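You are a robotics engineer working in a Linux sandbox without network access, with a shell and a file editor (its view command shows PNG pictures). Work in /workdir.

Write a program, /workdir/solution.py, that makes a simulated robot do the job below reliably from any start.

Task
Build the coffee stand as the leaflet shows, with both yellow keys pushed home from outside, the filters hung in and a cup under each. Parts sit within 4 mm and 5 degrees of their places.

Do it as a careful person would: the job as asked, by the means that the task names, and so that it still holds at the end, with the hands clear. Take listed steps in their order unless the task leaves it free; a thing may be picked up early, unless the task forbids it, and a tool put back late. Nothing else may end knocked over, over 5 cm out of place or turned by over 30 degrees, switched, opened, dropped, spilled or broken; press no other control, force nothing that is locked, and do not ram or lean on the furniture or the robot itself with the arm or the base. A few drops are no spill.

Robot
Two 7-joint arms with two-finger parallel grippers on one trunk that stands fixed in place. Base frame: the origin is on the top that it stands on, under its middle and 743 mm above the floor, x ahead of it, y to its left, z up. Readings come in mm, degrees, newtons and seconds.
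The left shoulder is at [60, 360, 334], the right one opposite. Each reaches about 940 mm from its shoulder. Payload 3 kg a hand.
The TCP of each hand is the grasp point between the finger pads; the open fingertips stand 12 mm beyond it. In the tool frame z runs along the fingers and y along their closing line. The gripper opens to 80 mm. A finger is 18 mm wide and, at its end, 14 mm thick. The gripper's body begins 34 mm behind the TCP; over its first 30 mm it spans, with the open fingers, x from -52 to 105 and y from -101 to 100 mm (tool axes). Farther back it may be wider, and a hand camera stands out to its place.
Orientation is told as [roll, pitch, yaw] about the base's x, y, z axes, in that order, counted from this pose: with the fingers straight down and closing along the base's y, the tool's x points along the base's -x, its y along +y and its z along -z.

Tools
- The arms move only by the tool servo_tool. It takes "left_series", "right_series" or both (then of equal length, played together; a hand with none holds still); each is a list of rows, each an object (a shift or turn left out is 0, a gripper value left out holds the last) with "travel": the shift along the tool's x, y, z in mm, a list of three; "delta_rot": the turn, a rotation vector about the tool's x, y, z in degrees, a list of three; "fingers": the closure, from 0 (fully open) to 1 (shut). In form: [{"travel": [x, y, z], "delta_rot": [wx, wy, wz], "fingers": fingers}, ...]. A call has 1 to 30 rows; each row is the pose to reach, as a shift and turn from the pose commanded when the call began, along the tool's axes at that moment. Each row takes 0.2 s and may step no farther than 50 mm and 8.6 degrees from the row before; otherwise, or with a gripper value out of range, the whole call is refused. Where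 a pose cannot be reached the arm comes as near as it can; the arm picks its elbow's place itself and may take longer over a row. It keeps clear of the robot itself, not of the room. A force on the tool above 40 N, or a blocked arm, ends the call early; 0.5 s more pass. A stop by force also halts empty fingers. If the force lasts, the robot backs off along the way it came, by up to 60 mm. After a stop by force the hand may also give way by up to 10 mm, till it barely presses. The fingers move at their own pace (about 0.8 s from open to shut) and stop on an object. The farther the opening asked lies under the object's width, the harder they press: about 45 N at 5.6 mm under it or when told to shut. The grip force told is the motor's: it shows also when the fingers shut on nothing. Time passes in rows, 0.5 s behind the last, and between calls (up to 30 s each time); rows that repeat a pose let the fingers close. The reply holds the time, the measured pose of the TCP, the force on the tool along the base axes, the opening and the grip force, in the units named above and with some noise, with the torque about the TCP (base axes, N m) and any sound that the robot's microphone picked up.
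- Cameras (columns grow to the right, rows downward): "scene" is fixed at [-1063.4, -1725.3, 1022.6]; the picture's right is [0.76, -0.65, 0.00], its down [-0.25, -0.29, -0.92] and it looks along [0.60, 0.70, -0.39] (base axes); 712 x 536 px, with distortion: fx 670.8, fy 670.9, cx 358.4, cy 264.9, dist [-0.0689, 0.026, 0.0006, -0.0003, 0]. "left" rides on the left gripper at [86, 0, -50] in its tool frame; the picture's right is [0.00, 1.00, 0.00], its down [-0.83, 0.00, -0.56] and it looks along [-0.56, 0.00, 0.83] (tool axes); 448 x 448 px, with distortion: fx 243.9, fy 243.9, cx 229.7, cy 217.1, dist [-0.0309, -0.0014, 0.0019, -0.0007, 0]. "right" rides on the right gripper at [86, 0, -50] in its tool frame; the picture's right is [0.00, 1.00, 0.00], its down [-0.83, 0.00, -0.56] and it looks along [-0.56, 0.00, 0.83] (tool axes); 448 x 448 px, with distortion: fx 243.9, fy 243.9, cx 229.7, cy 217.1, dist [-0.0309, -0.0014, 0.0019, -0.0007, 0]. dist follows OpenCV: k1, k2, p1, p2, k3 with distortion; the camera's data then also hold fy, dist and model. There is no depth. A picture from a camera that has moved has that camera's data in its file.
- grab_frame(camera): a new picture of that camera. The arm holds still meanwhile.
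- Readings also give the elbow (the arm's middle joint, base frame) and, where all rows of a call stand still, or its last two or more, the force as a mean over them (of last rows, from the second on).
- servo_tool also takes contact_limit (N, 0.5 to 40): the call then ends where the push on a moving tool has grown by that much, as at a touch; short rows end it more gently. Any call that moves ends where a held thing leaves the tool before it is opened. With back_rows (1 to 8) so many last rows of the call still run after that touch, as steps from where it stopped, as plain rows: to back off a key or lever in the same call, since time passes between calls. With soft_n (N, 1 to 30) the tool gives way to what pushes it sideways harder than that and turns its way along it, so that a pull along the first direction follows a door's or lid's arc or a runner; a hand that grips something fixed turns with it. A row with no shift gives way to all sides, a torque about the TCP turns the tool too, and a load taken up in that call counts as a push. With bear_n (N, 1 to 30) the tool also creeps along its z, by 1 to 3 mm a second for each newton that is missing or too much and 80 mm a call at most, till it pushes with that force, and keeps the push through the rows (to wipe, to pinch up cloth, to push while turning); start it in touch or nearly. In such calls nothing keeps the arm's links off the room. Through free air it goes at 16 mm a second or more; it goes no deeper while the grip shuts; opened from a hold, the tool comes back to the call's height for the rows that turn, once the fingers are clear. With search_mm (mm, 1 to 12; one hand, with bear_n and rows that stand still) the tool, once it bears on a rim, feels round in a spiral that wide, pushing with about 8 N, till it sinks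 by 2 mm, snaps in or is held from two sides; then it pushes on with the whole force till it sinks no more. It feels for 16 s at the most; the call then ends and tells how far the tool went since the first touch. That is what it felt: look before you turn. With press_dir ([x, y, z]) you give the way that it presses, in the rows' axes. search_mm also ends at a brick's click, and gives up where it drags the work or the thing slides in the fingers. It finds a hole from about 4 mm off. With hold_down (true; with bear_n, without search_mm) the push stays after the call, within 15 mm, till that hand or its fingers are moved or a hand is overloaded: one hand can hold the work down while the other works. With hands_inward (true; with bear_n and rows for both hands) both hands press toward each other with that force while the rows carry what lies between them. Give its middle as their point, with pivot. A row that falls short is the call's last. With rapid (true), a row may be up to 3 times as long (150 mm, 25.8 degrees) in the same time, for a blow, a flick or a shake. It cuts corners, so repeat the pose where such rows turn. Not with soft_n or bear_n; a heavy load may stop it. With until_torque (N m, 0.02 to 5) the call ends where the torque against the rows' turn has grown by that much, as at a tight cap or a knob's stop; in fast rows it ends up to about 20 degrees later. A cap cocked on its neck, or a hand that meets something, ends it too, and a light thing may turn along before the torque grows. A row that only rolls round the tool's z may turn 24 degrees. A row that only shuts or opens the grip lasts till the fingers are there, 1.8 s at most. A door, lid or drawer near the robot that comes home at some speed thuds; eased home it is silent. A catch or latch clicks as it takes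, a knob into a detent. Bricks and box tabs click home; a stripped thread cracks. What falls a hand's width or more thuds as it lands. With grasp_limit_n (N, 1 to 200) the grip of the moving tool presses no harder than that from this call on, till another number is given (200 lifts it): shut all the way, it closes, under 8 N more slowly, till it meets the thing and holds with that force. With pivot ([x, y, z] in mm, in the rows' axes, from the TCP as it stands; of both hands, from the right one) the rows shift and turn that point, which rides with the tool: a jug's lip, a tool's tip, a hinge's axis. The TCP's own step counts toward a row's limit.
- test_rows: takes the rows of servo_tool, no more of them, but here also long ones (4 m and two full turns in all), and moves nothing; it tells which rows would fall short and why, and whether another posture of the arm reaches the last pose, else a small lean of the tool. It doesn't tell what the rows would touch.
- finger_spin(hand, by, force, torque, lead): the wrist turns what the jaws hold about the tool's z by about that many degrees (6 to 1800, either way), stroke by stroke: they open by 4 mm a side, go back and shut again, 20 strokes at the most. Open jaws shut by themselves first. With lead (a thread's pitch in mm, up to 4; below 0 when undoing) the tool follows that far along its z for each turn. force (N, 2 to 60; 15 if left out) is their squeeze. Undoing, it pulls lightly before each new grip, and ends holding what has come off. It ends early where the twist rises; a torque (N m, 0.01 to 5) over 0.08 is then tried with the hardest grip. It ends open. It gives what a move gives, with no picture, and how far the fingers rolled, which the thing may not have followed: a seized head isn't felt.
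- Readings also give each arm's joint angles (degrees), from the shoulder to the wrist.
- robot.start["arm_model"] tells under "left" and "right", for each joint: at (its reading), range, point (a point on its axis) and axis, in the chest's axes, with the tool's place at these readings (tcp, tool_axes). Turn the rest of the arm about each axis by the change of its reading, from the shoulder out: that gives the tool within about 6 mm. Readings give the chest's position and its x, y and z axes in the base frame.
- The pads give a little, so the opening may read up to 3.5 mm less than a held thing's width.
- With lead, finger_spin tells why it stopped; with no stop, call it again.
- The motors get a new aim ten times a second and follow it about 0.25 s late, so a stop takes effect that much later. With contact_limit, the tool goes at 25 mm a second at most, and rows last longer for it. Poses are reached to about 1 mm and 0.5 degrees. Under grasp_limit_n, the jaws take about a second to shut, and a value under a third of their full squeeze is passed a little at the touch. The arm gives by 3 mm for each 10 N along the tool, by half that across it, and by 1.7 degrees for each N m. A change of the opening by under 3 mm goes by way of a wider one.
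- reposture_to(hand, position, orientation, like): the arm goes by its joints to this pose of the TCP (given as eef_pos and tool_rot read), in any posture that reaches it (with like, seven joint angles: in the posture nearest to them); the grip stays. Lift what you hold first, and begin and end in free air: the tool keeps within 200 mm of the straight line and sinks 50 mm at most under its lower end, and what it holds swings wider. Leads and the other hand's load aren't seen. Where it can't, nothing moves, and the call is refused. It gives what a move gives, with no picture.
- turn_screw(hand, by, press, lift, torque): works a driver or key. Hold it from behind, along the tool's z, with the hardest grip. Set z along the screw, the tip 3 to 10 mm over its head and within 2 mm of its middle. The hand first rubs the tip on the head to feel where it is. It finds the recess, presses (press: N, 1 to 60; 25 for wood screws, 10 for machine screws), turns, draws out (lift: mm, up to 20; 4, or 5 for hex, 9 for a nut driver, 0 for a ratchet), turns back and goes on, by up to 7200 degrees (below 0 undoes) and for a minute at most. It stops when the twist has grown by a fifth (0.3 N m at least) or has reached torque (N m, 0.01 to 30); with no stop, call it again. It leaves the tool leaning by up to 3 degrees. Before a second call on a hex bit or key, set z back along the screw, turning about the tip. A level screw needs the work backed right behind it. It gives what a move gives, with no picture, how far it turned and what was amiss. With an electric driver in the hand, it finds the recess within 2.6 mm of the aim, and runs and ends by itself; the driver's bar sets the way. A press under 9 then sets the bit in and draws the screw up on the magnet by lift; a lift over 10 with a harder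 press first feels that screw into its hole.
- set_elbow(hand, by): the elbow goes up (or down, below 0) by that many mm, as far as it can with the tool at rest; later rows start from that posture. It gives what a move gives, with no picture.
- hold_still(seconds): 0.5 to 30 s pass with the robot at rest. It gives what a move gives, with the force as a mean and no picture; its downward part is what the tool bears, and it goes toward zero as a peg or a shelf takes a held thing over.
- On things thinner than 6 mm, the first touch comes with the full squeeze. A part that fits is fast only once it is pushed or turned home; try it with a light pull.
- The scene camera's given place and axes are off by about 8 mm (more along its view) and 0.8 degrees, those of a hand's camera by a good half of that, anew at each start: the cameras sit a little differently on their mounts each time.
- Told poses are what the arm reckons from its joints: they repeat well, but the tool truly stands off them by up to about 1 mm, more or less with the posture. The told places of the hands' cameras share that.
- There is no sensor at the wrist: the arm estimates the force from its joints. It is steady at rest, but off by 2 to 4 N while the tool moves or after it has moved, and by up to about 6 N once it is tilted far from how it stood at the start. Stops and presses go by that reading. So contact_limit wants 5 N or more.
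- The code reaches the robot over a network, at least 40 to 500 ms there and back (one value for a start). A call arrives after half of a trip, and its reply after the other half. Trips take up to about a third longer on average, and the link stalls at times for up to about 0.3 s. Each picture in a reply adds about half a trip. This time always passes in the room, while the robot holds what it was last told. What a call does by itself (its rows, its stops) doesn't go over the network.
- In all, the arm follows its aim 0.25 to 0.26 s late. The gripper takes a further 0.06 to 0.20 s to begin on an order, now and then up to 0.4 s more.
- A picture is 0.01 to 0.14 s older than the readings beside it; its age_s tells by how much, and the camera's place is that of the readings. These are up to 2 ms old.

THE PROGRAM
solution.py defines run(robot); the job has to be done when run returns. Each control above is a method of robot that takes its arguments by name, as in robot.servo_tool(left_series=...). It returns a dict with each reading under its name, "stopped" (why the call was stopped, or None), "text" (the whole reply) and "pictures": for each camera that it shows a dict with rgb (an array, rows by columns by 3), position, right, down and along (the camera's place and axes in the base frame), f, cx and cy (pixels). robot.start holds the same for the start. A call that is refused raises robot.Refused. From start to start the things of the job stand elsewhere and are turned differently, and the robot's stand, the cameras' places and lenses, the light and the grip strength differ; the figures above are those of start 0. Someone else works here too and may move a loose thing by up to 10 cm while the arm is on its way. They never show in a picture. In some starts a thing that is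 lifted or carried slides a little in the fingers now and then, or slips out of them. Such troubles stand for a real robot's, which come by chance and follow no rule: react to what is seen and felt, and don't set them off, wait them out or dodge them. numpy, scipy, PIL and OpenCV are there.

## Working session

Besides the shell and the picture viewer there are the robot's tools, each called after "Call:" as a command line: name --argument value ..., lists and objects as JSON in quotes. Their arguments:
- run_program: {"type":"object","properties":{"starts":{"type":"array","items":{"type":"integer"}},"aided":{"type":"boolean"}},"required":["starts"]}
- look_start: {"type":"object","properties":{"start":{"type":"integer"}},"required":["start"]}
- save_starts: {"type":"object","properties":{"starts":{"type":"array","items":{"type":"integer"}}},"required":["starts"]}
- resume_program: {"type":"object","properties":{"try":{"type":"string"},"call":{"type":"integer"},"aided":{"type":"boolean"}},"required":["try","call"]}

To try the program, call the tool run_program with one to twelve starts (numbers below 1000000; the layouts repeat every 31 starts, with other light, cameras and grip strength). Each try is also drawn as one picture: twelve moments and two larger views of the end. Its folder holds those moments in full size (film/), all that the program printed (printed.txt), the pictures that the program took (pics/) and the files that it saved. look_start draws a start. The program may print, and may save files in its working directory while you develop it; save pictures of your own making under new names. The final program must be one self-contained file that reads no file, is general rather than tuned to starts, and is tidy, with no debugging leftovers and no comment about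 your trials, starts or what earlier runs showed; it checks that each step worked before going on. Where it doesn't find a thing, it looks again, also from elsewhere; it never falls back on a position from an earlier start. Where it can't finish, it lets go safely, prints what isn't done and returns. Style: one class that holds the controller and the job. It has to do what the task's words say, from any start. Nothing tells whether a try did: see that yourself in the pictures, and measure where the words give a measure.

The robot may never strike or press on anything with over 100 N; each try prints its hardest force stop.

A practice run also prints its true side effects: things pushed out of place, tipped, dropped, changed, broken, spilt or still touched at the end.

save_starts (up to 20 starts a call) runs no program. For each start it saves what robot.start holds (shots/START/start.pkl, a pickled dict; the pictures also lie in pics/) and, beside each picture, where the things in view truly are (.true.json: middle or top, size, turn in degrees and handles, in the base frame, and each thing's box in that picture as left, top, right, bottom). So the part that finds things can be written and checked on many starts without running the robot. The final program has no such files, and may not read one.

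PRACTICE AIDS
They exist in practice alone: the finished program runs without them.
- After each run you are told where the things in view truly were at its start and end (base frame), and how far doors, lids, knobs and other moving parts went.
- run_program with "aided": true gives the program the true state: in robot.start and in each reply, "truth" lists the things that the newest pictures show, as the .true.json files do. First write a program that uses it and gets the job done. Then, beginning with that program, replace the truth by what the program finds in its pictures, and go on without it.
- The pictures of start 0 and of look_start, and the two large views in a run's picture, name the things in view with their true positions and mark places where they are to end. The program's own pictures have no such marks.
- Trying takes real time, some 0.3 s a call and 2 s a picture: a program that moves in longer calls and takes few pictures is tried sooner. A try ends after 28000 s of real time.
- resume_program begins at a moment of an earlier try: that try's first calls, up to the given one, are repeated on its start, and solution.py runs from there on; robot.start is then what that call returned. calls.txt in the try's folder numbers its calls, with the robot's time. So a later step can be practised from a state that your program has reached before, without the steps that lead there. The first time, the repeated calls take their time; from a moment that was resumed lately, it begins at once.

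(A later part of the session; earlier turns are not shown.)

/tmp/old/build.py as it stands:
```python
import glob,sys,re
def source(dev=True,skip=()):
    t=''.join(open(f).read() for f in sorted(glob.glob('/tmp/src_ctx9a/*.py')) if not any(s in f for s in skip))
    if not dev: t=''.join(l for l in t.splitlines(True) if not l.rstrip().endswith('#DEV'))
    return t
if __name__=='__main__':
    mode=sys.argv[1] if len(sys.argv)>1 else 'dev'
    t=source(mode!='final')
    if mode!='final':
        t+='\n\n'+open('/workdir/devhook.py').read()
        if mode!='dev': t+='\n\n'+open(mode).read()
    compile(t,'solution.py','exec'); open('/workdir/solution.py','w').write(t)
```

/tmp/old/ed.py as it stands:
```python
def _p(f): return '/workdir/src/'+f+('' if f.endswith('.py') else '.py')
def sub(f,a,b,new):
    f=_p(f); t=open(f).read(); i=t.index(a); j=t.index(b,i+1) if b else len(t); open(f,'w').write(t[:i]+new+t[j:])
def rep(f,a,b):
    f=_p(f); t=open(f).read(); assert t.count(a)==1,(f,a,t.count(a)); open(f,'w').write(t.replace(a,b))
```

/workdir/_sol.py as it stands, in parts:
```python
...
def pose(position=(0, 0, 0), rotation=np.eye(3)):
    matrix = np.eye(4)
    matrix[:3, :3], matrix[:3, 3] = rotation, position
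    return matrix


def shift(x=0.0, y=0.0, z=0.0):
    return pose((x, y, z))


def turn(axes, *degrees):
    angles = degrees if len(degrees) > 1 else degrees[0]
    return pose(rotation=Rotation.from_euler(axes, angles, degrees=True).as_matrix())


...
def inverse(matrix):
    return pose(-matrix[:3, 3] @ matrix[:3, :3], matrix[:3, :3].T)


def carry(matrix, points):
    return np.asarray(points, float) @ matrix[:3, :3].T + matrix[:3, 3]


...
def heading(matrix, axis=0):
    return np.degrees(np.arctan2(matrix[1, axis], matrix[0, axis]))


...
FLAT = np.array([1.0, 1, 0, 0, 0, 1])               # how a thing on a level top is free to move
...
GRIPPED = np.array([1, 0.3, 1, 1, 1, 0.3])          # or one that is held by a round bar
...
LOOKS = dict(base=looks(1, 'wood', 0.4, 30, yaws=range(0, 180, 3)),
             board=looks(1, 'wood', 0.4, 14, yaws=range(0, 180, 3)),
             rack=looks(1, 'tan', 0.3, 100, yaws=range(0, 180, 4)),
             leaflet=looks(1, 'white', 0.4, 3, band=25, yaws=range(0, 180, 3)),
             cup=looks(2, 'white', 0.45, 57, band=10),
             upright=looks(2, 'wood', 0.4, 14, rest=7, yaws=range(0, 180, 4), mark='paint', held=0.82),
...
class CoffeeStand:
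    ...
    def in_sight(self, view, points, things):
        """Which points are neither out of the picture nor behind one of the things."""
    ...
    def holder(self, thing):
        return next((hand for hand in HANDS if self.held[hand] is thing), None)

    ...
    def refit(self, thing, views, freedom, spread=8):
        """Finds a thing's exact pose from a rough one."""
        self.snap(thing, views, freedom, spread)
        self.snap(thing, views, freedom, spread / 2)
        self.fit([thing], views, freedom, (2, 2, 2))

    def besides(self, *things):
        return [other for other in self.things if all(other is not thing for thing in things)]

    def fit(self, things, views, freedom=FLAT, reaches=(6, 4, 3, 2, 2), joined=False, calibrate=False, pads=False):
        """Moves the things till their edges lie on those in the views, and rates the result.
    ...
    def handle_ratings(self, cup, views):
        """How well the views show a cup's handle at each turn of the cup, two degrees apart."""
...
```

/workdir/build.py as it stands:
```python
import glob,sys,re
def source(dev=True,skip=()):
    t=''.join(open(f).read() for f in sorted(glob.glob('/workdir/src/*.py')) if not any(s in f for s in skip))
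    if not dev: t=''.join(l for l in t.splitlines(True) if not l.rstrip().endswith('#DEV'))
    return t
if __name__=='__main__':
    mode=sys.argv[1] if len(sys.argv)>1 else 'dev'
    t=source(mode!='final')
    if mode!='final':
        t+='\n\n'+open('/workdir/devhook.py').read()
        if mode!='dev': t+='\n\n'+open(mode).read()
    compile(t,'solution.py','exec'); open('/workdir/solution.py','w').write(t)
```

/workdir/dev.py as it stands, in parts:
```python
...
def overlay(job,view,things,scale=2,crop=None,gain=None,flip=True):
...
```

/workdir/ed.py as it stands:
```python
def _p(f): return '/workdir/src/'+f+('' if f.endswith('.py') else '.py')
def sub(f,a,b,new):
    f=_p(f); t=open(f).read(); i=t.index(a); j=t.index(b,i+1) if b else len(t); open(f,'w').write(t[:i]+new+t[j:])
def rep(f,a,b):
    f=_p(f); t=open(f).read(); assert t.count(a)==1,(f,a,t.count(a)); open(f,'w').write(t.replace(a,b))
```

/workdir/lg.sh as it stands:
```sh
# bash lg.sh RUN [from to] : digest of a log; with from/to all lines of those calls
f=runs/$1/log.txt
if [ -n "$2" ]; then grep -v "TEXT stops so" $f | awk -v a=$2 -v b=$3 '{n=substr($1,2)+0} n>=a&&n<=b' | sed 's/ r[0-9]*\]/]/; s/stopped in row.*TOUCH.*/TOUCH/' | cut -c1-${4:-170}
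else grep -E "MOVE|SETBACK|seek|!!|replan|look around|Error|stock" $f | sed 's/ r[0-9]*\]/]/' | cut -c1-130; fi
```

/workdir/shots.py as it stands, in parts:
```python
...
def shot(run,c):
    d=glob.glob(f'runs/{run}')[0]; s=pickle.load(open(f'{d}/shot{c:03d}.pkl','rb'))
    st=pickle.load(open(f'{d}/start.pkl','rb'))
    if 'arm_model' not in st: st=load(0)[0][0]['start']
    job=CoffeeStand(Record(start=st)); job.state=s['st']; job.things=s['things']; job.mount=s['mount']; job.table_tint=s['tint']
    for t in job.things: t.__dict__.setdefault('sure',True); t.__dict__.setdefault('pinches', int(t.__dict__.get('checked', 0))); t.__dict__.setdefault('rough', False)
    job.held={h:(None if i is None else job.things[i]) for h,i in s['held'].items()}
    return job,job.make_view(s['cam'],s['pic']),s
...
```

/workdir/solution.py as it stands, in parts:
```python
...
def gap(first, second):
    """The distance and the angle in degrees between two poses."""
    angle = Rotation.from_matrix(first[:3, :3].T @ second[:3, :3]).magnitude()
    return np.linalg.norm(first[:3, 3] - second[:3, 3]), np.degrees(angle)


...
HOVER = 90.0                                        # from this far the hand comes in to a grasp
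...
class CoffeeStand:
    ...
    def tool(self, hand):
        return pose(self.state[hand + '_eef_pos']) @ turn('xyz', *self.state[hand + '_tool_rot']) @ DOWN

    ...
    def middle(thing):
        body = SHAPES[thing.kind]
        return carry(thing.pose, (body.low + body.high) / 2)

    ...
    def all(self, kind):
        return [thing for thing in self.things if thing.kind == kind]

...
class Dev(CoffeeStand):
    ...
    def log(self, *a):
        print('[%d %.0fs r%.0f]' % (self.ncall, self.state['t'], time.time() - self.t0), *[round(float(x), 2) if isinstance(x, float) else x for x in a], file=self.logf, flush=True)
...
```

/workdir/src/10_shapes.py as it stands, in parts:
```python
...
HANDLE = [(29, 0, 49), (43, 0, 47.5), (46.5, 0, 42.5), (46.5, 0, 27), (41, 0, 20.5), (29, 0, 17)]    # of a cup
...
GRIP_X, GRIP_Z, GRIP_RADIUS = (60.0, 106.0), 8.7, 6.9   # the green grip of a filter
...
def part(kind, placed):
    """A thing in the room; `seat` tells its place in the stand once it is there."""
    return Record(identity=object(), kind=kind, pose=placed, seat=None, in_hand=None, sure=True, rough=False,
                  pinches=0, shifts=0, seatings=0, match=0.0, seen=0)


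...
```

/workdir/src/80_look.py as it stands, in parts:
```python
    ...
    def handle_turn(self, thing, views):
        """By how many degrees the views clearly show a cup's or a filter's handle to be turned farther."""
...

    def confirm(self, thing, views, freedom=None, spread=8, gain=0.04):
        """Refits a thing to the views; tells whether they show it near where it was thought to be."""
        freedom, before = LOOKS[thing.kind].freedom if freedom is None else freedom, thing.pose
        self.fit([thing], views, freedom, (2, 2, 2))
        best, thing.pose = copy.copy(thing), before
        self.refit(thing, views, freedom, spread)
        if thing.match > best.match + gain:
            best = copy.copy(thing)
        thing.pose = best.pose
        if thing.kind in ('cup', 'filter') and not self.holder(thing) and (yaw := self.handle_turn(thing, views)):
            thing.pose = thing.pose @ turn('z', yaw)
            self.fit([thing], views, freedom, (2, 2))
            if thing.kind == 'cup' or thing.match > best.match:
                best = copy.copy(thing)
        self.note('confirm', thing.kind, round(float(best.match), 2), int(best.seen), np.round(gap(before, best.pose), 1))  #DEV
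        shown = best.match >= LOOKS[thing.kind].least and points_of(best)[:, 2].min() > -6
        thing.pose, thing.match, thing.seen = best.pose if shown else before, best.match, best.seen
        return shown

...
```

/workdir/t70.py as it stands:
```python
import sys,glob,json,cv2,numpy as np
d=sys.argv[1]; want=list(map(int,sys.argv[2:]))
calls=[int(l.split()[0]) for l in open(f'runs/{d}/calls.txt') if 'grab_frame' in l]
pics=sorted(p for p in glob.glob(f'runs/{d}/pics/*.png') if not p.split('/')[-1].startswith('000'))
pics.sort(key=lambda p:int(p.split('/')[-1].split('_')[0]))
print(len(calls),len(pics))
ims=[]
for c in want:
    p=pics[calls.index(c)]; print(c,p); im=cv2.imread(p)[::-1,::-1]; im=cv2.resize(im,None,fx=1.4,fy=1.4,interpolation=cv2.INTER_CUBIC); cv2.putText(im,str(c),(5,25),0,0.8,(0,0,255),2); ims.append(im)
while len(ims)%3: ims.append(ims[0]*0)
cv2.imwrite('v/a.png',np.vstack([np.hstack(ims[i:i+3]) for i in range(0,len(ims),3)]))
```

View /workdir/v/a.png

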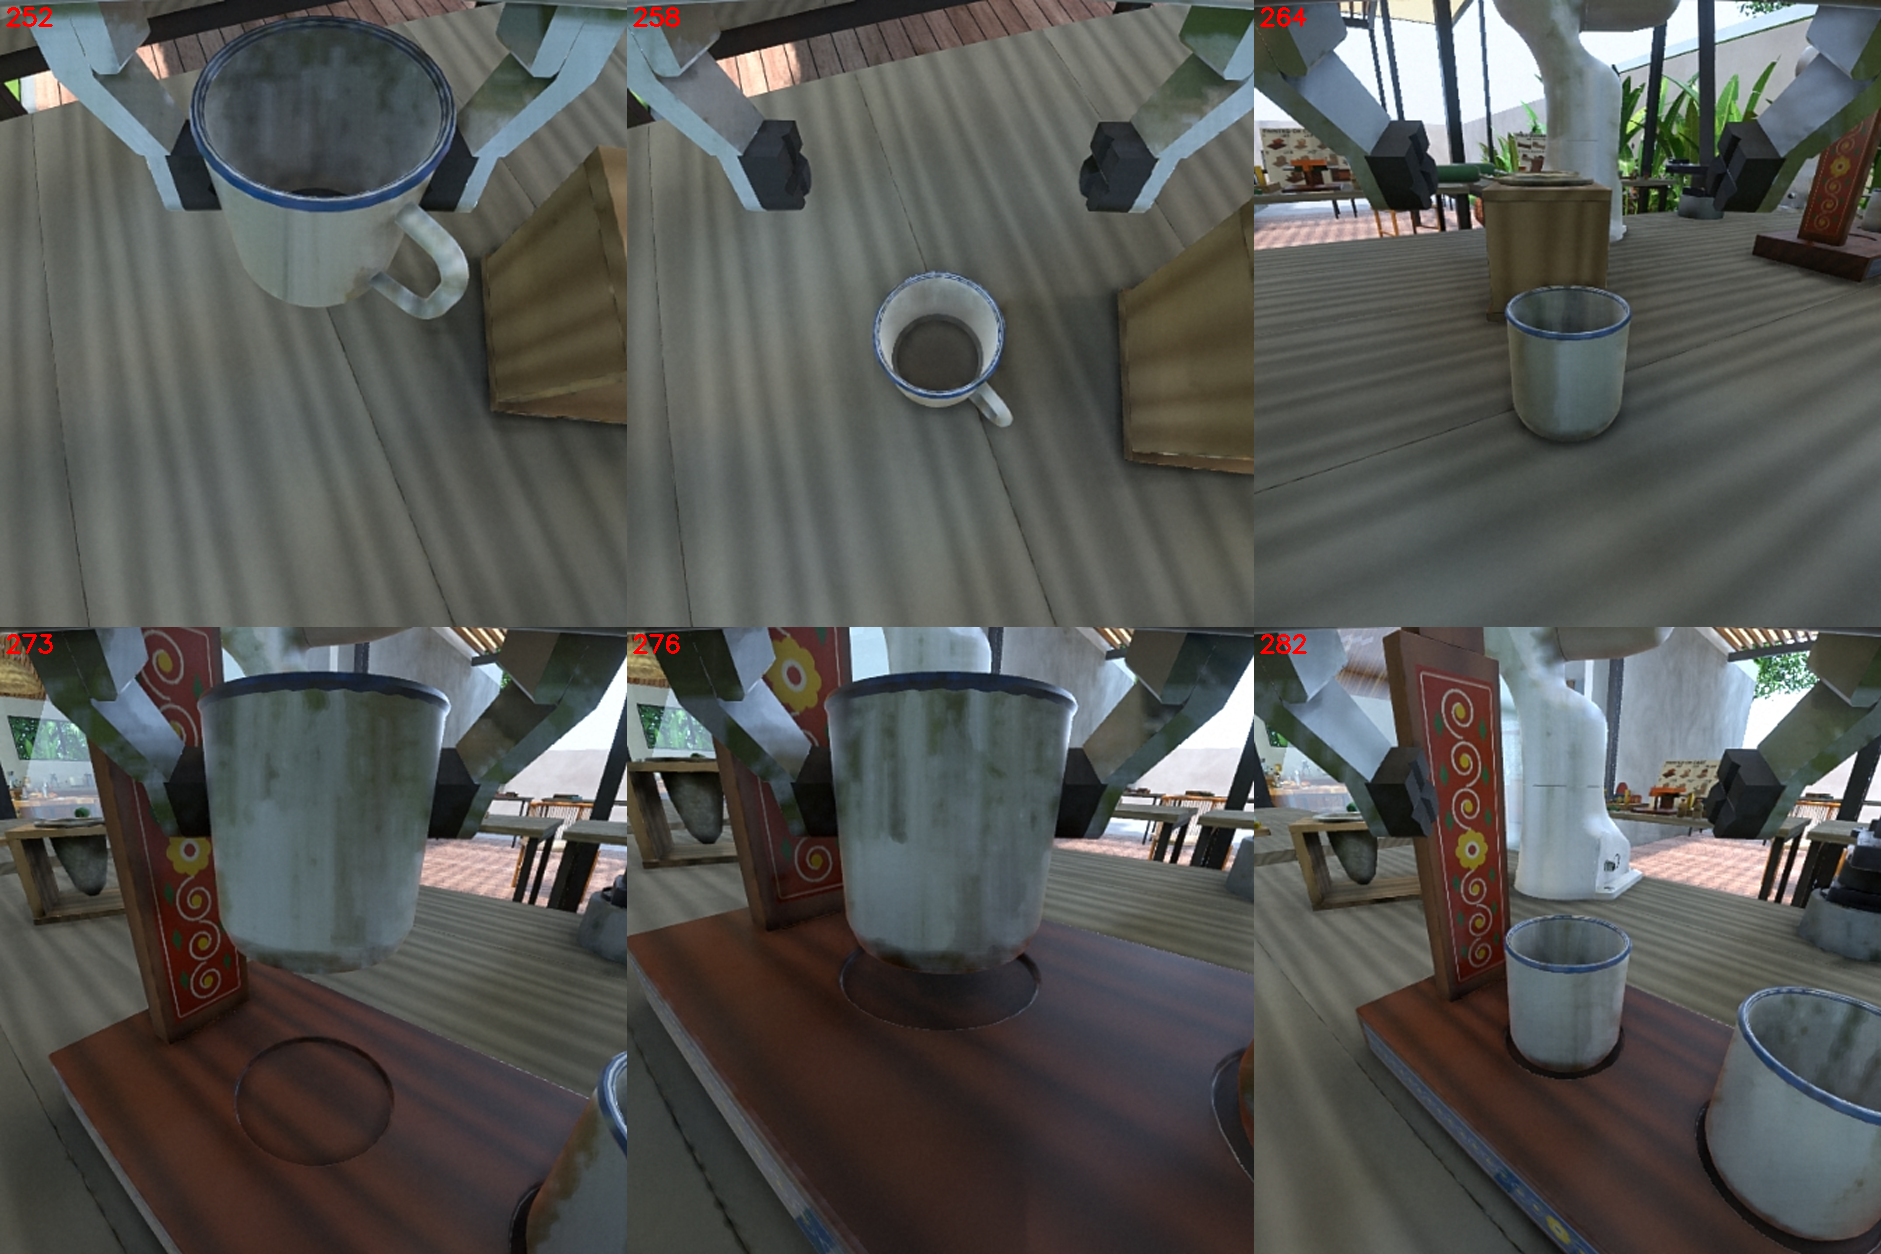

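```bash
cd /workdir; python3 - <<'E'
from ed import *
rep('80_look','''    def confirm(self, thing, views, freedom=None, spread=8, gain=0.04):
        """Refits a thing to the views; tells whether they show it near where it was thought to be."""
        freedom, before = LOOKS[thing.kind].freedom if freedom is None else freedom, thing.pose
''','''    def handle_hidden(self, cup, views):
        """Whether a cup stands with its handle out of sight, so that the views don't tell how it is turned."""
        handle, others = carry(cup.pose, HANDLE[1:-1]), [part('bowl', cup.pose)] + self.besides(cup)
        return cup.pose[2, 2] > 0.9 and sum(self.in_sight(view, handle, others).sum() for view in views) < 2

    def confirm(self, thing, views, freedom=None, spread=8, gain=0.04):
        """Refits a thing to the views; tells whether they show it near where it was thought to be."""
        freedom, before = LOOKS[thing.kind].freedom if freedom is None else freedom, thing.pose
        if thing.kind == 'cup' and not self.holder(thing) and self.handle_hidden(thing, views):
            freedom = freedom * [1, 1, 1, 1, 1, 0]
''')
E
bash lg.sh 024_start117 425 500 150 | grep -v "repos\|  servo r  \|  servo l  " | head -90; cat devhook.py
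```

```text
[427 753s]   servo r contac=12 [ 405.2 -584.1   96.3] F [-2.3  1.7  4.6] op 35.9 
[430 757s] CHECKPOINT 430
[434 762s]   look r
[439 770s]   look r
[441 772s]   look r
[441 772s] confirm rack 0.93 608 [0.5 0.2]
[441 772s] seek rack True [ 404.6 -584.1   50. ] [-0.  0.  1.] 0.93 False
[441 772s] MOVE filter right to 1 False [342.7 -21.  214. ] cost 5.6 w 13.5
[445 784s]   look r
[447 785s]   look r
[448 786s] confirm filter 0.64 644 [0.4 1.3]
[450 790s]   servo r contac=7 [ 210.8 -568.4   22.4] F [-0.1  0.  -0.5] op 30.4 
[452 793s]   servo r contac=25 [ 210.5 -568.6   32.3] F [0.  0.4 0.8] op 12.4 
[457 801s]   look r
[457 801s] confirm filter 0.28 432 [0.1 0.7]
[457 801s] stand [('ba', 0.0, 0), ('bo', 0.35, 13)] [-0.1  0. ] 0.0
[460 803s]   look r
[460 803s] confirm filter 0.27 432 [0.1 0.5]
[460 803s] stand [('ba', 0.0, 0), ('bo', 0.3, 18)] [-0.1  0. ] 0.0
[462 806s]   servo r contac=6 [420.8 -14.5 320.2] F [0.5 0.1 1.2] op 12.4 TOUCH
[462 806s] sink short [0 0] 93.65
[463 807s] SETBACK holding the filter does not go in
[465 808s]   look r
[465 808s] confirm filter 0.22 432 [0.5 0.5]
[465 808s] stand [('ba', 0.0, 0), ('bo', 0.36, 12)] [-0.1  0. ] 0.0
[468 810s]   look r
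[468 810s] confirm filter 0.24 432 [0.5 0.5]
[468 810s] stand [('ba', 0.0, 0), ('bo', 0.34, 18)] [-0.1  0. ] 0.0
[470 813s]   servo r contac=6 [419.7 -14.2 318.6] F [ 1.2 -0.2  1. ] op 12.3 TOUCH
[470 813s] sink short [0 0] 91.89
[472 815s] SETBACK holding the filter does not go in
[474 816s]   look r
[474 816s] confirm filter 0.24 432 [0.7 0.8]
[474 816s] stand [('ba', 0.0, 0), ('bo', 0.35, 13)] [-0.1  0. ] 0.0
[477 818s]   look r
[477 818s] confirm filter 0.25 432 [0.2 0.4]
[477 818s] stand [('ba', 0.0, 0), ('bo', 0.32, 19)] [-0.1  0. ] 0.0
[479 820s]   servo r contac=6 [420.3 -14.3 317.7] F [ 0.6 -0.7  1.6] op 12.3 TOUCH
[479 820s] sink short [0 0] 91.21
[481 822s] SETBACK holding the filter does not go in
[488 836s]   look r
[488 836s] confirm filter 0.16 432 [0.3 0.5]
[490 842s]   servo r contac=6 [439.7 318.7  25.5] F [-2.6  1.8  0.2] op 12.2 TOUCH
[490 842s] down short 5.59
[494 846s]   look r
[494 846s] confirm filter 0.6 330 [4.9 3.2]
[494 846s] set filter False [4.9 3.2]
[494 846s] CHECKPOINT 494
[497 849s]   look r
# ---- dev only
import sys, time, pickle, os, traceback, json, warnings
np.set_printoptions(precision=1, suppress=True, linewidth=200)
LIMIT = 1500
class Dev(CoffeeStand):
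    def __init__(self, robot):
        self.logf = open('log.txt', 'w'); self.t0 = time.time(); self.ncall = 0; self.truth = robot.start.get('truth')
        if robot.start.get('t', 1) > 0.01:
            d, c = [l.split() for l in open('/workdir/resume.txt') if l.split()[0].split('start')[1].split('_')[0] == str(start_no())][-1]
            vars(self).update(pickle.load(open('/workdir/runs/%s/ck%s.pkl' % (d, c), 'rb')))
            [(t.__dict__.setdefault('pinches', int(t.__dict__.get('checked', 0))), t.__dict__.setdefault('rough', False)) for t in self.things]
            self.robot = robot; self.resumed = True; self.state = dict(self.state, **robot.start)
        else:
            self.resumed = False
            super().__init__(robot)
    def checkpoint(self):
        d = {k: v for k, v in vars(self).items() if k not in ('robot', 'logf', 't0', 'resumed')}
        d['state'] = {k: v for k, v in self.state.items() if k != 'pictures'}
        pickle.dump(d, open('ck%d.pkl' % self.ncall, 'wb')); self.log('CHECKPOINT', self.ncall)
    def log(self, *a):
        print('[%d %.0fs r%.0f]' % (self.ncall, self.state['t'], time.time() - self.t0), *[round(float(x), 2) if isinstance(x, float) else x for x in a], file=self.logf, flush=True)
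    def note(self, *a):
        self.log(*a)
        if a[0] in ('set', 'seek', 'sits') and self.truth:
            key = dict(filter='cloth', board='board', base='base').get(a[1], a[1])
            self.log('    truth', [(t['centre'], t['yaw'], t.get('tilt')) for t in self.truth if key in t['name']], [(t['centre'], t['yaw']) for t in self.truth if 'base' in t['name']], 'mine', [(self.middle(t).round(1).tolist(), round(heading(t.pose))) for t in self.all(a[1])])
    def act(self, control, **k):
        self.ncall += 1
        if self.ncall > LIMIT: raise SystemExit('DEV LIMIT')
        h = k.get('hand') or ('left' if 'left_series' in k else 'right')
        try:
            r = super().act(control, **k)
        except self.robot.Refused as e:
            self.log(' ', control, h, 'REFUSED', e, np.degrees(self.joints(h)).round(), np.round(k.get('like', 0)), np.round(k.get('position', 0))); raise
        s = self.state
        extra = ' '.join('%s=%s' % (a[:6], b) for a, b in k.items() if a not in ('hand', 'left_series', 'right_series', 'position', 'orientation', 'like', 'press_dir'))
        if control == 'reposture_to': extra = 'dq=%.0f' % np.abs(np.array(k['like']) - s[h + '_joint angles']).max()
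        snd = [l for l in s['text'].splitlines() if 'sound' in l.lower() or 'heard' in l.lower() or 'micro' in l.lower()]
        self.log(' ', control[:5], h[0], extra, np.array(s[h + '_eef_pos']), 'F', np.array(s[h + '_contact_force']), 'op', s[h + '_opening'], ('TOUCH' if 'as much as was asked' in (r or '') else (r or '')[:110]), *snd)
        odd = [l for l in s['text'].splitlines() if not l.startswith(('t:', 'left', 'right', 'chest', 'stopped', 'stops so'))]
        if odd: self.log('     TEXT', ' | '.join(odd)[:400])
        return r
    def look(self, hand):
        self.ncall += 1
        r = self.robot.grab_frame(camera=hand); self.truth = r.get('truth')
        shot = dict(cam=hand, pic=r['pictures'][hand], st={k: v for k, v in self.state.items() if k != 'pictures'}, truth=r.get('truth'), call=self.ncall,
                    things=[Record(**vars(t)) for t in self.things], mount=dict(self.mount), tint=dict(self.table_tint), held={h: next((i for i, t in enumerate(self.things) if t is self.held[h]), None) for h in HANDS})
        pickle.dump(shot, open('shot%03d.pkl' % self.ncall, 'wb'))
        self.log('  look', hand[0])
        return self.make_view(hand, r['pictures'][hand])
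    def load_world(self, n):
        self.things, self.mount, self.table_tint, self.top = pickle.load(open('/workdir/sv/full%d.pkl' % n, 'rb'))
        self.things = [part(t.kind, t.pose) for t in self.things]
def start_no():
    return int(os.getcwd().split('start')[-1].split('_')[0])
def run(robot):
    job = Dev(robot)
    pickle.dump({k: v for k, v in robot.start.items() if k != 'pictures'}, open('start.pkl', 'wb'))
    try:
        main(job)
    except (Exception, SystemExit):
        job.log(traceback.format_exc()); print(traceback.format_exc()[-400:])
def main(job):
    job.build()
```

```bash
cd /workdir; python3 t70.py 024_start117 445 447 457 460 468 488; ls runs/024_start117/shot4* | tr '\n' ' '; grep -n "shot%\|shot{" *.py | head
```

```text
105 105
445 runs/024_start117/pics/495_right.png
447 runs/024_start117/pics/497_right.png
457 runs/024_start117/pics/507_right.png
460 runs/024_start117/pics/510_right.png
468 runs/024_start117/pics/518_right.png
488 runs/024_start117/pics/539_right.png
runs/024_start117/shot405.pkl runs/024_start117/shot408.pkl runs/024_start117/shot414.pkl runs/024_start117/shot421.pkl runs/024_start117/shot434.pkl runs/024_start117/shot439.pkl runs/024_start117/shot441.pkl runs/024_start117/shot445.pkl runs/024_start117/shot447.pkl runs/024_start117/shot457.pkl runs/024_start117/shot460.pkl runs/024_start117/shot465.pkl runs/024_start117/shot468.pkl runs/024_start117/shot474.pkl runs/024_start117/shot477.pkl runs/024_start117/shot488.pkl runs/024_start117/shot494.pkl runs/024_start117/shot497.pkl devhook.py:48:        pickle.dump(shot, open('shot%03d.pkl' % self.ncall, 'wb'))
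shots.py:5:    d=glob.glob(f'runs/{run}')[0]; s=pickle.load(open(f'{d}/shot{c:03d}.pkl','rb'))
solution.py:2620:        pickle.dump(shot, open('shot%03d.pkl' % self.ncall, 'wb'))
t41.py:20:        p=pickle.load(open(f'{r}/shot{c:03d}.pkl','rb'))['pic']; print(r,p['f'],p['fy'],p['cx'],p['cy'],p['dist'].round(4).tolist())
```

View /workdir/v/a.png

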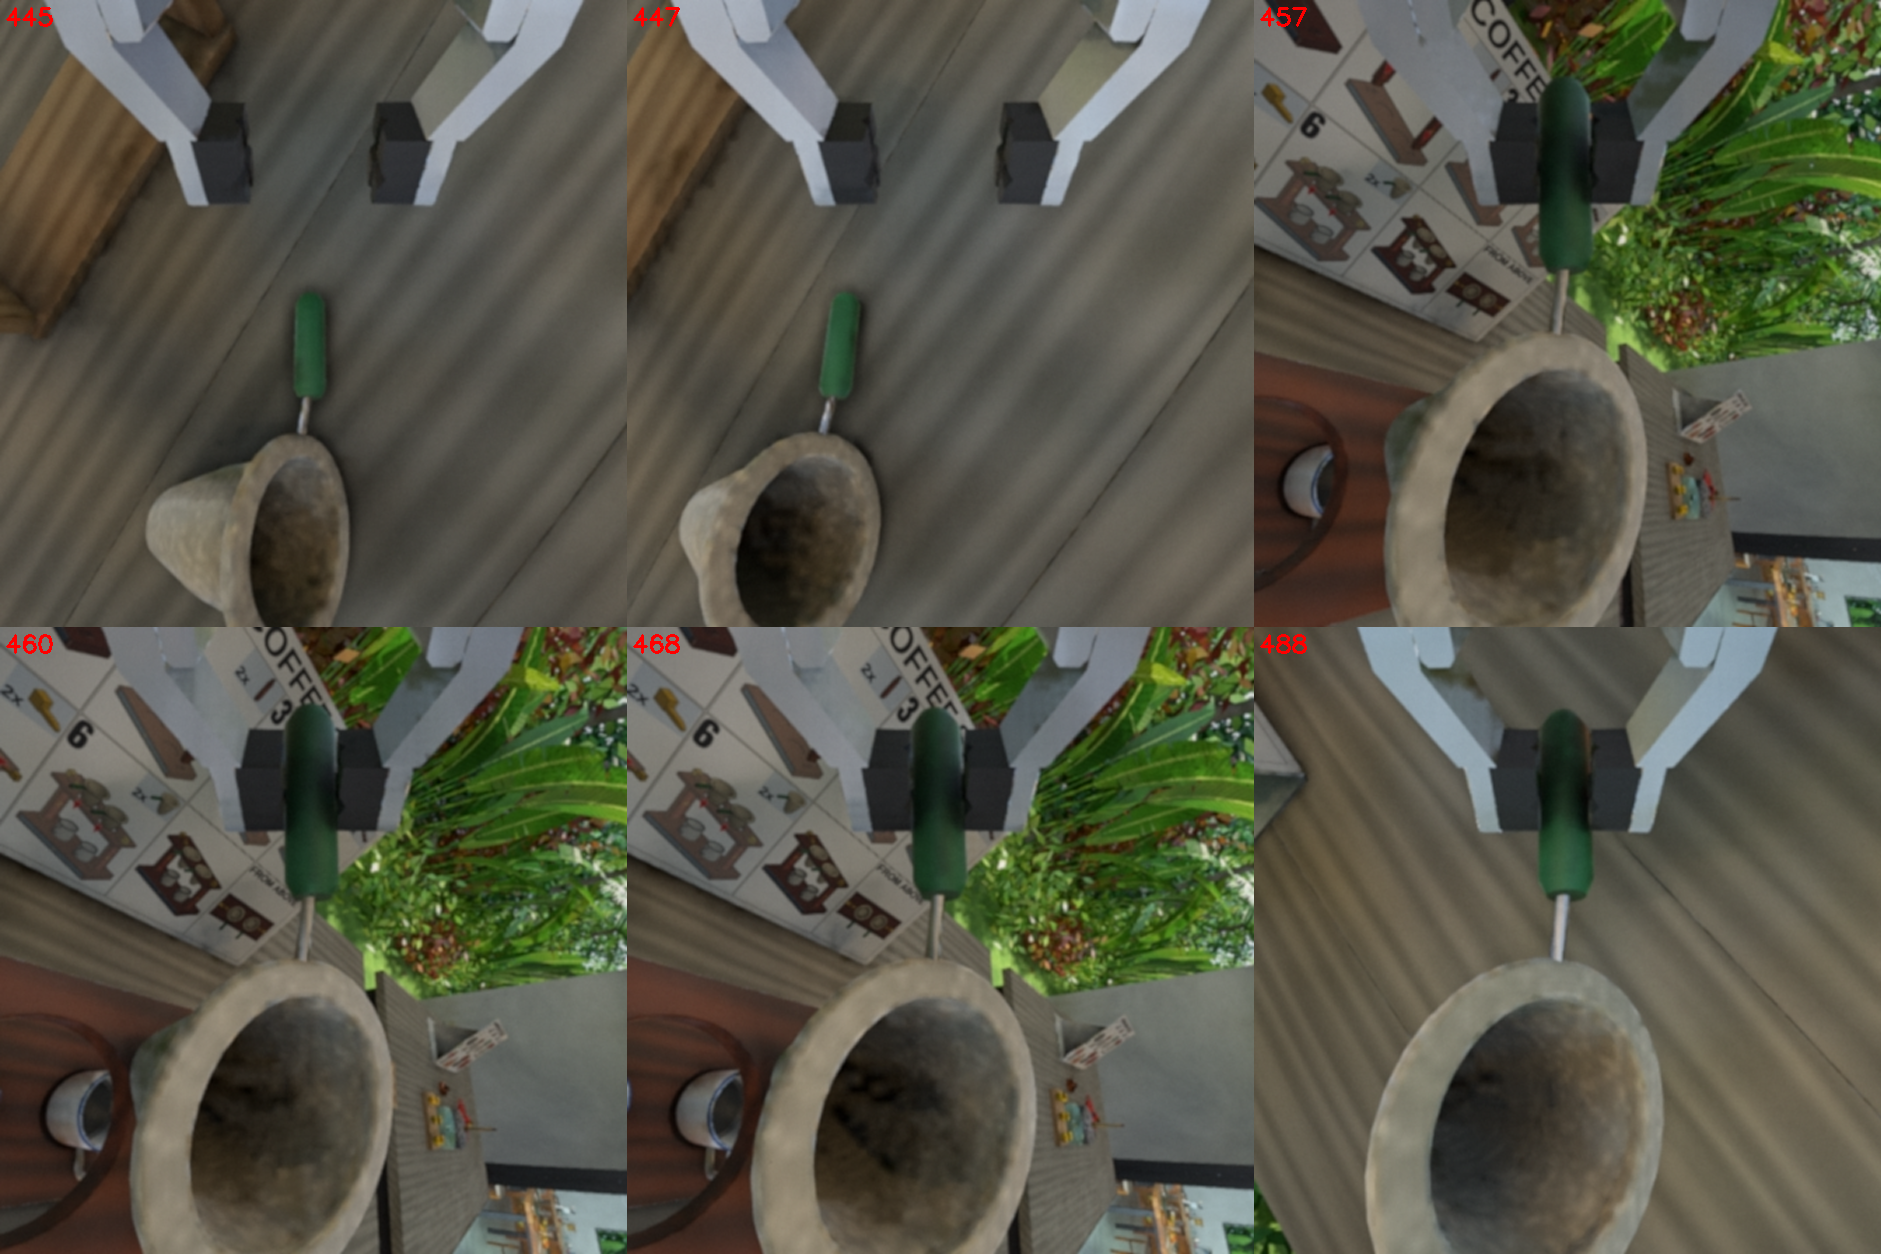

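```bash
cd /workdir; cat shots.py; for d in runs/02[0124]_start*; do awk -v d=$d '/MOVE filter/{m=1;h=0} /contac=25/{if(m)h=1} /MOVE/&&!/filter/{m=0;h=0} /set filter|slipped/{h=0} h&&/confirm filter/{c=substr($1,2); printf "%s:%s:%s ", substr(d,6), c, $6}' $d/log.txt; done | tr ' ' '\n' > v/heldf.txt; wc -l v/heldf.txt; cut -d: -f3 v/heldf.txt | sort -n | awk '{b=int($1*10); h[b]++} END{for(i=0;i<10;i++) print i/10, h[i]+0}'; awk -F: '$3<0.5' v/heldf.txt | tr '\n' ' '
```

```text
"""python3 shots.py RUN call.. [-o] : montage of shots, -o overlays the model"""
from dev import *
import glob
def shot(run,c):
    d=glob.glob(f'runs/{run}')[0]; s=pickle.load(open(f'{d}/shot{c:03d}.pkl','rb'))
    st=pickle.load(open(f'{d}/start.pkl','rb'))
    if 'arm_model' not in st: st=load(0)[0][0]['start']
    job=CoffeeStand(Record(start=st)); job.state=s['st']; job.things=s['things']; job.mount=s['mount']; job.table_tint=s['tint']
    for t in job.things: t.__dict__.setdefault('sure',True); t.__dict__.setdefault('pinches', int(t.__dict__.get('checked', 0))); t.__dict__.setdefault('rough', False)
    job.held={h:(None if i is None else job.things[i]) for h,i in s['held'].items()}
    return job,job.make_view(s['cam'],s['pic']),s
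if __name__=='__main__':
    ims=[]; run=sys.argv[1]; ov='-o' in sys.argv; sc=1.4 if '-b' not in sys.argv else 2
    for a in sys.argv[2:]:
        if a[0]=='-': continue
        if not a.isdigit(): run=a; continue
        job,v,s=shot(run,int(a)); im=overlay(job,v,job.things if ov else [],sc); cv2.putText(im,a,(5,20),0,0.7,(0,255,255),2); ims.append(im)
    n=3 if len(ims)>4 or len(ims)==3 else 2
    if len(ims)==1: n=1
    while len(ims)%n: ims.append(ims[0]*0)
    cv2.imwrite('v/m.png',np.vstack([np.hstack(ims[i:i+n]) for i in range(0,len(ims),n)]))
780 v/heldf.txt
0 2
0.1 13
0.2 18
0.3 64
0.4 140
0.5 170
0.6 239
0.7 86
0.8 31
0.9 17
020_start31:503:0.4 020_start31:543:0.14 020_start31:560:0.46 020_start31:617:0.46 020_start31:620:0.31 020_start31:650:0.34 020_start31:709:0.46 020_start31:712:0.47 020_start34:540:0.39 020_start34:545:0.41 020_start34:551:0.41 020_start34:565:0.37 020_start34:592:0.18 020_start37:504:0.42 020_start37:507:0.37 020_start41:223:0.43 020_start41:638:0.42 020_start42:204:0.23 020_start45:1496:0.46 020_start45:1499:0.47 021_start36:521:0.47 021_start36:524:0.47 021_start36:573:0.46 021_start36:621:0.28 021_start36:688:0.42 021_start36:691:0.43 021_start46:472:0.44 021_start46:475:0.43 021_start46:529:0.36 021_start46:532:0.37 021_start47:438:0.38 021_start47:442:0.3 021_start47:450:0.36 021_start47:458:0.24 021_start47:619:0.47 021_start47:662:0.48 021_start47:665:0.48 021_start49:181:0.42 021_start50:428:0.39 021_start50:431:0.42 021_start50:485:0.37 021_start50:490:0.49 021_start50:495:0.43 021_start50:505:0.43 021_start50:511:0.44 021_start50:527:0.18 021_start50:572:0.45 021_start50:575:0.43 021_start53:173:0.4 021_start53:714:0.44 021_start53:759:0.46 021_start53:762:0.46 021_start53:861:0.46 021_start55:564:0.41 021_start55:656:0.38 021_start55:659:0.49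 021_start57:630:0.38 021_start57:633:0.46 021_start58:449:0.45 021_start58:452:0.46 021_start58:488:0.26 021_start58:520:0.45 021_start60:165:0.45 021_start60:494:0.38 021_start60:497:0.42 021_start60:552:0.46 021_start60:555:0.41 021_start60:561:0.34 021_start60:576:0.38 021_start60:599:0.19 021_start61:477:0.46 021_start61:480:0.47 022_start62:603:0.44 022_start62:616:0.31 022_start62:667:0.43 022_start62:670:0.33 022_start62:677:0.18 022_start63:520:0.45 022_start63:613:0.39 022_start63:616:0.4 022_start64:445:0.45 022_start64:448:0.47 022_start64:453:0.36 022_start64:489:0.47 022_start64:492:0.4 022_start64:506:0.23 022_start64:557:0.42 022_start64:560:0.43 022_start64:618:0.47 022_start64:621:0.48 022_start65:172:0.47 022_start65:735:0.37 022_start65:738:0.41 022_start65:828:0.48 022_start66:249:0.49 022_start66:656:0.39 022_start66:659:0.44 022_start66:711:0.36 022_start66:714:0.37 022_start66:721:0.36 022_start66:728:0.16 022_start66:753:0.31 022_start66:756:0.34 022_start66:788:0.37 022_start66:791:0.39 022_start66:797:0.41 022_start66:801:0.38 022_start66:804:0.43 022_start66:810:0.4 022_start66:817:0.2 022_start66:874:0.37 022_start66:877:0.38 022_start67:478:0.46 022_start67:488:0.19 022_start67:537:0.41 022_start67:548:0.21 022_start67:601:0.47 022_start67:612:0.31 022_start67:639:0.46 022_start67:643:0.47 022_start67:647:0.49 022_start67:677:0.48 022_start67:681:0.35 022_start67:688:0.02 022_start67:720:0.26 022_start67:727:0.25 022_start67:777:0.42 022_start67:780:0.42 022_start67:784:0.46 022_start67:791:0.12 022_start67:841:0.49 022_start67:844:0.41 022_start67:851:0.26 022_start67:907:0.41 022_start67:910:0.47 022_start67:961:0.4 022_start67:967:0.41 022_start67:972:0.44 022_start67:985:0.13 022_start68:185:0.48 022_start68:538:0.43 022_start68:541:0.39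 022_start69:570:0.41 022_start69:573:0.43 022_start70:624:0.42 022_start70:627:0.45 022_start70:677:0.42 022_start72:193:0.48 022_start72:580:0.41 022_start72:583:0.45 022_start72:648:0.43 022_start72:651:0.44 022_start72:665:0.15 022_start72:715:0.41 022_start72:718:0.43 022_start72:730:0.16 022_start72:777:0.45 022_start72:788:0.03 022_start72:844:0.39 022_start72:848:0.41 022_start72:855:0.17 022_start73:159:0.48 022_start73:644:0.45 022_start73:647:0.43 022_start73:768:0.48 022_start73:771:0.46 022_start73:797:0.41 022_start73:800:0.41 022_start80:644:0.43 022_start80:647:0.45 022_start80:747:0.38 022_start80:750:0.4 024_start112:461:0.42 024_start112:464:0.45 024_start112:508:0.38 024_start112:538:0.35 024_start112:541:0.37 024_start113:184:0.39 024_start113:214:0.46 024_start113:289:0.4 024_start113:706:0.47 024_start113:739:0.42 024_start113:742:0.44 024_start113:842:0.39 024_start113:845:0.41 024_start114:461:0.37 024_start116:95:0.38 024_start116:521:0.4 024_start116:524:0.4 024_start116:551:0.35 024_start116:554:0.35 024_start116:626:0.38 024_start116:629:0.38 024_start117:375:0.33 024_start117:378:0.31 024_start117:405:0.38 024_start117:408:0.4 024_start117:457:0.28 024_start117:460:0.27 024_start117:465:0.22 024_start117:468:0.24 024_start117:474:0.24 024_start117:477:0.25 024_start117:488:0.16 024_start117:561:0.36 024_start117:564:0.36 024_start118:145:0.29 024_start118:568:0.21 024_start118:684:0.36 024_start118:754:0.41 024_start118:757:0.42 024_start119:412:0.47 024_start119:465:0.43 024_start119:468:0.41 024_start120:593:0.38 024_start120:596:0.37 024_start120:734:0.41 024_start120:737:0.4 024_start120:761:0.36 024_start120:764:0.33 024_start121:178:0.41 024_start121:549:0.44 024_start121:552:0.47 024_start121:641:0.44 024_start121:644:0.45 024_start122:161:0.45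 024_start122:197:0.42 024_start122:497:0.35 024_start122:500:0.34 024_start122:527:0.38 024_start122:530:0.37 024_start122:611:0.41 024_start122:614:0.42 024_start123:370:0.42 024_start123:373:0.43 024_start123:427:0.39 024_start123:430:0.42 
```

```bash
cd /workdir; cat > t71.py <<'E'
from shots import *
import warnings; warnings.simplefilter('ignore')
L=[l.strip().split(':') for l in open('v/heldf.txt') if l.startswith('024') or l.startswith('022')]
part_=int(sys.argv[1]); 
for run,c,m in L[part_::2]:
    try: job,v,s=shot(run,int(c))
    except FileNotFoundError: continue
    t=job.held[v.hand]
    if t is None or t.kind!='filter': continue
    P=t.pose; out=[]
    for roll in range(-45,46,9):
        t.pose=P@shift(z=GRIP_Z)@turn('x',roll)@shift(z=-GRIP_Z)
        job.fit([t],[v],GRIPPED,(4,3,2,2)); D=inverse(P)@t.pose
        out.append((t.match,np.degrees(Rotation.from_matrix(D[:3,:3]).as_rotvec()),t.seen))
    b=max(out,key=lambda o:o[0])
    print(run,c,m,'zero %.2f best %.2f'%(out[5][0],b[0]),b[1].round(),'***'*int(b[0]>out[5][0]+.1),flush=True)
E
export OMP_NUM_THREADS=1 OPENBLAS_NUM_THREADS=1; (timeout 500 python3 t71.py 0 > v/o1.txt 2>&1 & sleep 2; timeout 500 python3 t71.py 1 > v/o2.txt 2>&1; wait); cat v/o1.txt v/o2.txt | wc -l; cat v/o1.txt v/o2.txt | sort -k1,1 -k2,2n | grep '\*\*\*\|117'
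```

```text
316
022_start62 670 0.33 zero 0.17 best 0.54 [44.  0. -1.] ***
022_start64 499 0.51 zero 0.29 best 0.47 [-35.  -1.  -1.] ***
022_start66 686 0.52 zero 0.31 best 0.42 [-17.   0.  -0.] ***
022_start66 797 0.41 zero 0.35 best 0.60 [18. -0.  0.] ***
022_start67 639 0.46 zero 0.36 best 0.51 [-45.   0.  -0.] ***
022_start67 677 0.48 zero 0.28 best 0.45 [-45.   0.   0.] ***
022_start67 784 0.46 zero 0.35 best 0.46 [36.  1. -2.] ***
022_start67 844 0.41 zero 0.33 best 0.55 [35.  1. -6.] ***
022_start67 972 0.44 zero 0.41 best 0.51 [-44.   0.  -0.] ***
022_start72 658 0.51 zero 0.44 best 0.60 [-27.   0.   1.] ***
022_start72 752 0.67 zero 0.38 best 0.51 [ 8.  0. -0.] ***
022_start72 848 0.41 zero 0.30 best 0.54 [27. -0.  1.] ***
024_start112 431 0.61 zero 0.37 best 0.55 [35.  1.  0.] ***
024_start113 701 0.56 zero 0.35 best 0.46 [45.  0. -0.] ***
024_start117 375 0.33 zero 0.34 best 0.41 [45. -0. -1.] 
024_start117 378 0.31 zero 0.31 best 0.42 [45.  0. -1.] ***
024_start117 405 0.38 zero 0.39 best 0.39 [-2.  0. -1.] 
024_start117 408 0.4 zero 0.40 best 0.40 [-2.  0. -1.] 
024_start117 457 0.28 zero 0.28 best 0.28 [ 0. -0.  1.] 
024_start117 460 0.27 zero 0.27 best 0.33 [-37.  -1.   0.] 
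024_start117 465 0.22 zero 0.23 best 0.28 [-34.   0.   1.] 
024_start117 468 0.24 zero 0.23 best 0.31 [-37.  -0.  -0.] 
024_start117 474 0.24 zero 0.24 best 0.31 [-47.  -0.  -1.] 
024_start117 477 0.25 zero 0.25 best 0.33 [-47.  -0.  -1.] 
024_start117 488 0.16 zero 0.23 best 0.23 [-0.  0. -1.] 
024_start117 530 0.76 zero 0.55 best 0.67 [ 8. -0. -0.] ***
024_start117 533 0.76 zero 0.76 best 0.76 [-0. -0. -0.] 
024_start117 561 0.36 zero 0.41 best 0.41 [-4. -1. -2.] 
024_start117 564 0.36 zero 0.39 best 0.39 [-3. -1. -2.] 
024_start118 638 0.56 zero 0.31 best 0.47 [ 8. -0.  0.] ***
024_start121 519 0.58 zero 0.39 best 0.50 [45.  0.  0.] ***
024_start122 497 0.35 zero 0.35 best 0.49 [-9.  0. -0.] ***
024_start122 500 0.34 zero 0.35 best 0.49 [-9.  0. -0.] ***
024_start122 581 0.6 zero 0.28 best 0.46 [-9.  0. -0.] ***
024_start123 397 0.6 zero 0.44 best 0.54 [-7.  0.  0.] ***
```

```bash
cd /workdir; cat > t72.py <<'E'
from shots import *
import re,warnings; warnings.simplefilter('ignore')
for d in sorted(glob.glob('runs/024_start*')):
    run=d.split('/')[1]; L=open(d+'/log.txt').read().splitlines(); out=[]
    for i,l in enumerate(L):
        if 'MOVE cup' in l:
            c=next(int(x.split()[0][1:]) for x in L[i:] if '  look' in x)
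            job,v,s=shot(run,c); tip=v.tool@shift(z=HOVER)
            t=min(job.all('cup'),key=lambda t:np.linalg.norm(job.middle(t)-tip[:3,3])); P=t.pose
            h=job.handle_hidden(t,[v]); ok=job.confirm(t,[v]); out.append('%d:%s%s %.2f %.1f/%.1f'%(c,'H' if h else '-','' if ok else 'NO',t.match,*gap(P,t.pose)))
    print(run,' | '.join(out))
E
python3 t72.py; python3 build.py final; awk 'length>120' solution.py; grep -n "DEV\|self.note\|checkpoint\|ncall\|open(\|pickle" solution.py; wc solution.py; python3 -m pyflakes solution.py 2>&1 | head; grep -n "^class \|^def run" solution.py
```

```text
024_start112 41:- 0.71 1.7/0.7 | 257:- 0.77 0.5/0.6 | 283:- 0.72 0.4/0.1
024_start113 62:- 0.76 1.3/1.8 | 232:- 0.61 0.4/0.0 | 255:- 0.64 0.3/0.6 | 387:- 0.61 0.1/0.4 | 406:- 0.74 0.7/0.4 | 433:- 0.72 0.2/1.0 | 465:- 0.65 0.5/0.7
024_start114 202:- 0.68 1.4/0.9 | 228:- 0.59 1.6/2.1
024_start115 222:- 0.80 0.3/0.4 | 253:- 0.73 0.5/0.5
024_start116 223:- 0.77 1.1/1.8 | 248:- 0.81 0.1/0.3
024_start117 41:- 0.84 1.2/0.3 | 204:- 0.79 0.7/1.1 | 233:- 0.74 0.2/0.4
024_start118 340:- 0.80 1.1/0.7 | 367:- 0.80 0.1/0.3
024_start119 68:-NO 0.25 0.0/0.0 | 103:- 0.83 0.2/0.5 | 220:- 0.79 0.5/0.3 | 244:- 0.82 0.1/0.3 | 264:H 0.86 2.3/6.0
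024_start120 42:- 0.77 1.0/1.1 | 226:- 0.83 1.2/0.8 | 315:- 0.81 0.1/0.0 | 339:- 0.82 0.1/0.0 | 363:- 0.78 0.9/0.3 | 387:H 0.76 1.0/0.0
024_start121 314:- 0.76 0.3/0.4 | 344:- 0.86 0.4/0.8 | 365:- 0.87 0.6/0.3
024_start122 80:- 0.85 0.5/0.8 | 294:- 0.78 0.2/0.7 | 317:- 0.79 0.1/0.3 | 356:- 0.84 0.7/0.8
024_start123 190:- 0.70 0.9/0.6 | 219:- 0.77 0.2/0.2
  2552  18054 146294 solution.py
python3.13: No module named pyflakes
624:class CoffeeStand:
2551:def run(robot):
```

```bash
cd /workdir; cat > t73.py <<'E'
from shots import *
job,v,s=shot('024_start119',264); tip=v.tool@shift(z=HOVER)
t=min(job.all('cup'),key=lambda t:np.linalg.norm(job.middle(t)-tip[:3,3])); P=t.pose
F=FLAT*[1,1,1,1,1,0]
job.refit(t,[v],F); print(gap(P,t.pose),t.match)
r=job.handle_ratings(t,[v]); print(r[:12].round(1),r[-12:].round(1),r.argmax(),r.max(),job.handle_turn(t,[v]))
t.pose=P; job.confirm(t,[v]); print(gap(P,t.pose), heading(P), heading(t.pose))
cv2.imwrite('v/a.png',overlay(job,v,[t],5,crop=(job.middle(t),70)))
E
python3 t73.py
```

```text
(np.float64(2.3411973961225017), np.float64(1.9171045779367908e-09)) 0.8464380593663717
[-0.4  0.   0.   0.1  0.6  0.   0.   0.  -0.1 -0.1  0.  -0.3] [-9.7 -9.2 -7.5 -5.5  0.4  0.8 -3.4 -2.2  0.7  5.   2.1  0.1] 177 5.04001979146807 354
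(np.float64(2.347325793942799), np.float64(5.999999999756189)) 111.34176566558892 105.34176566583272
```

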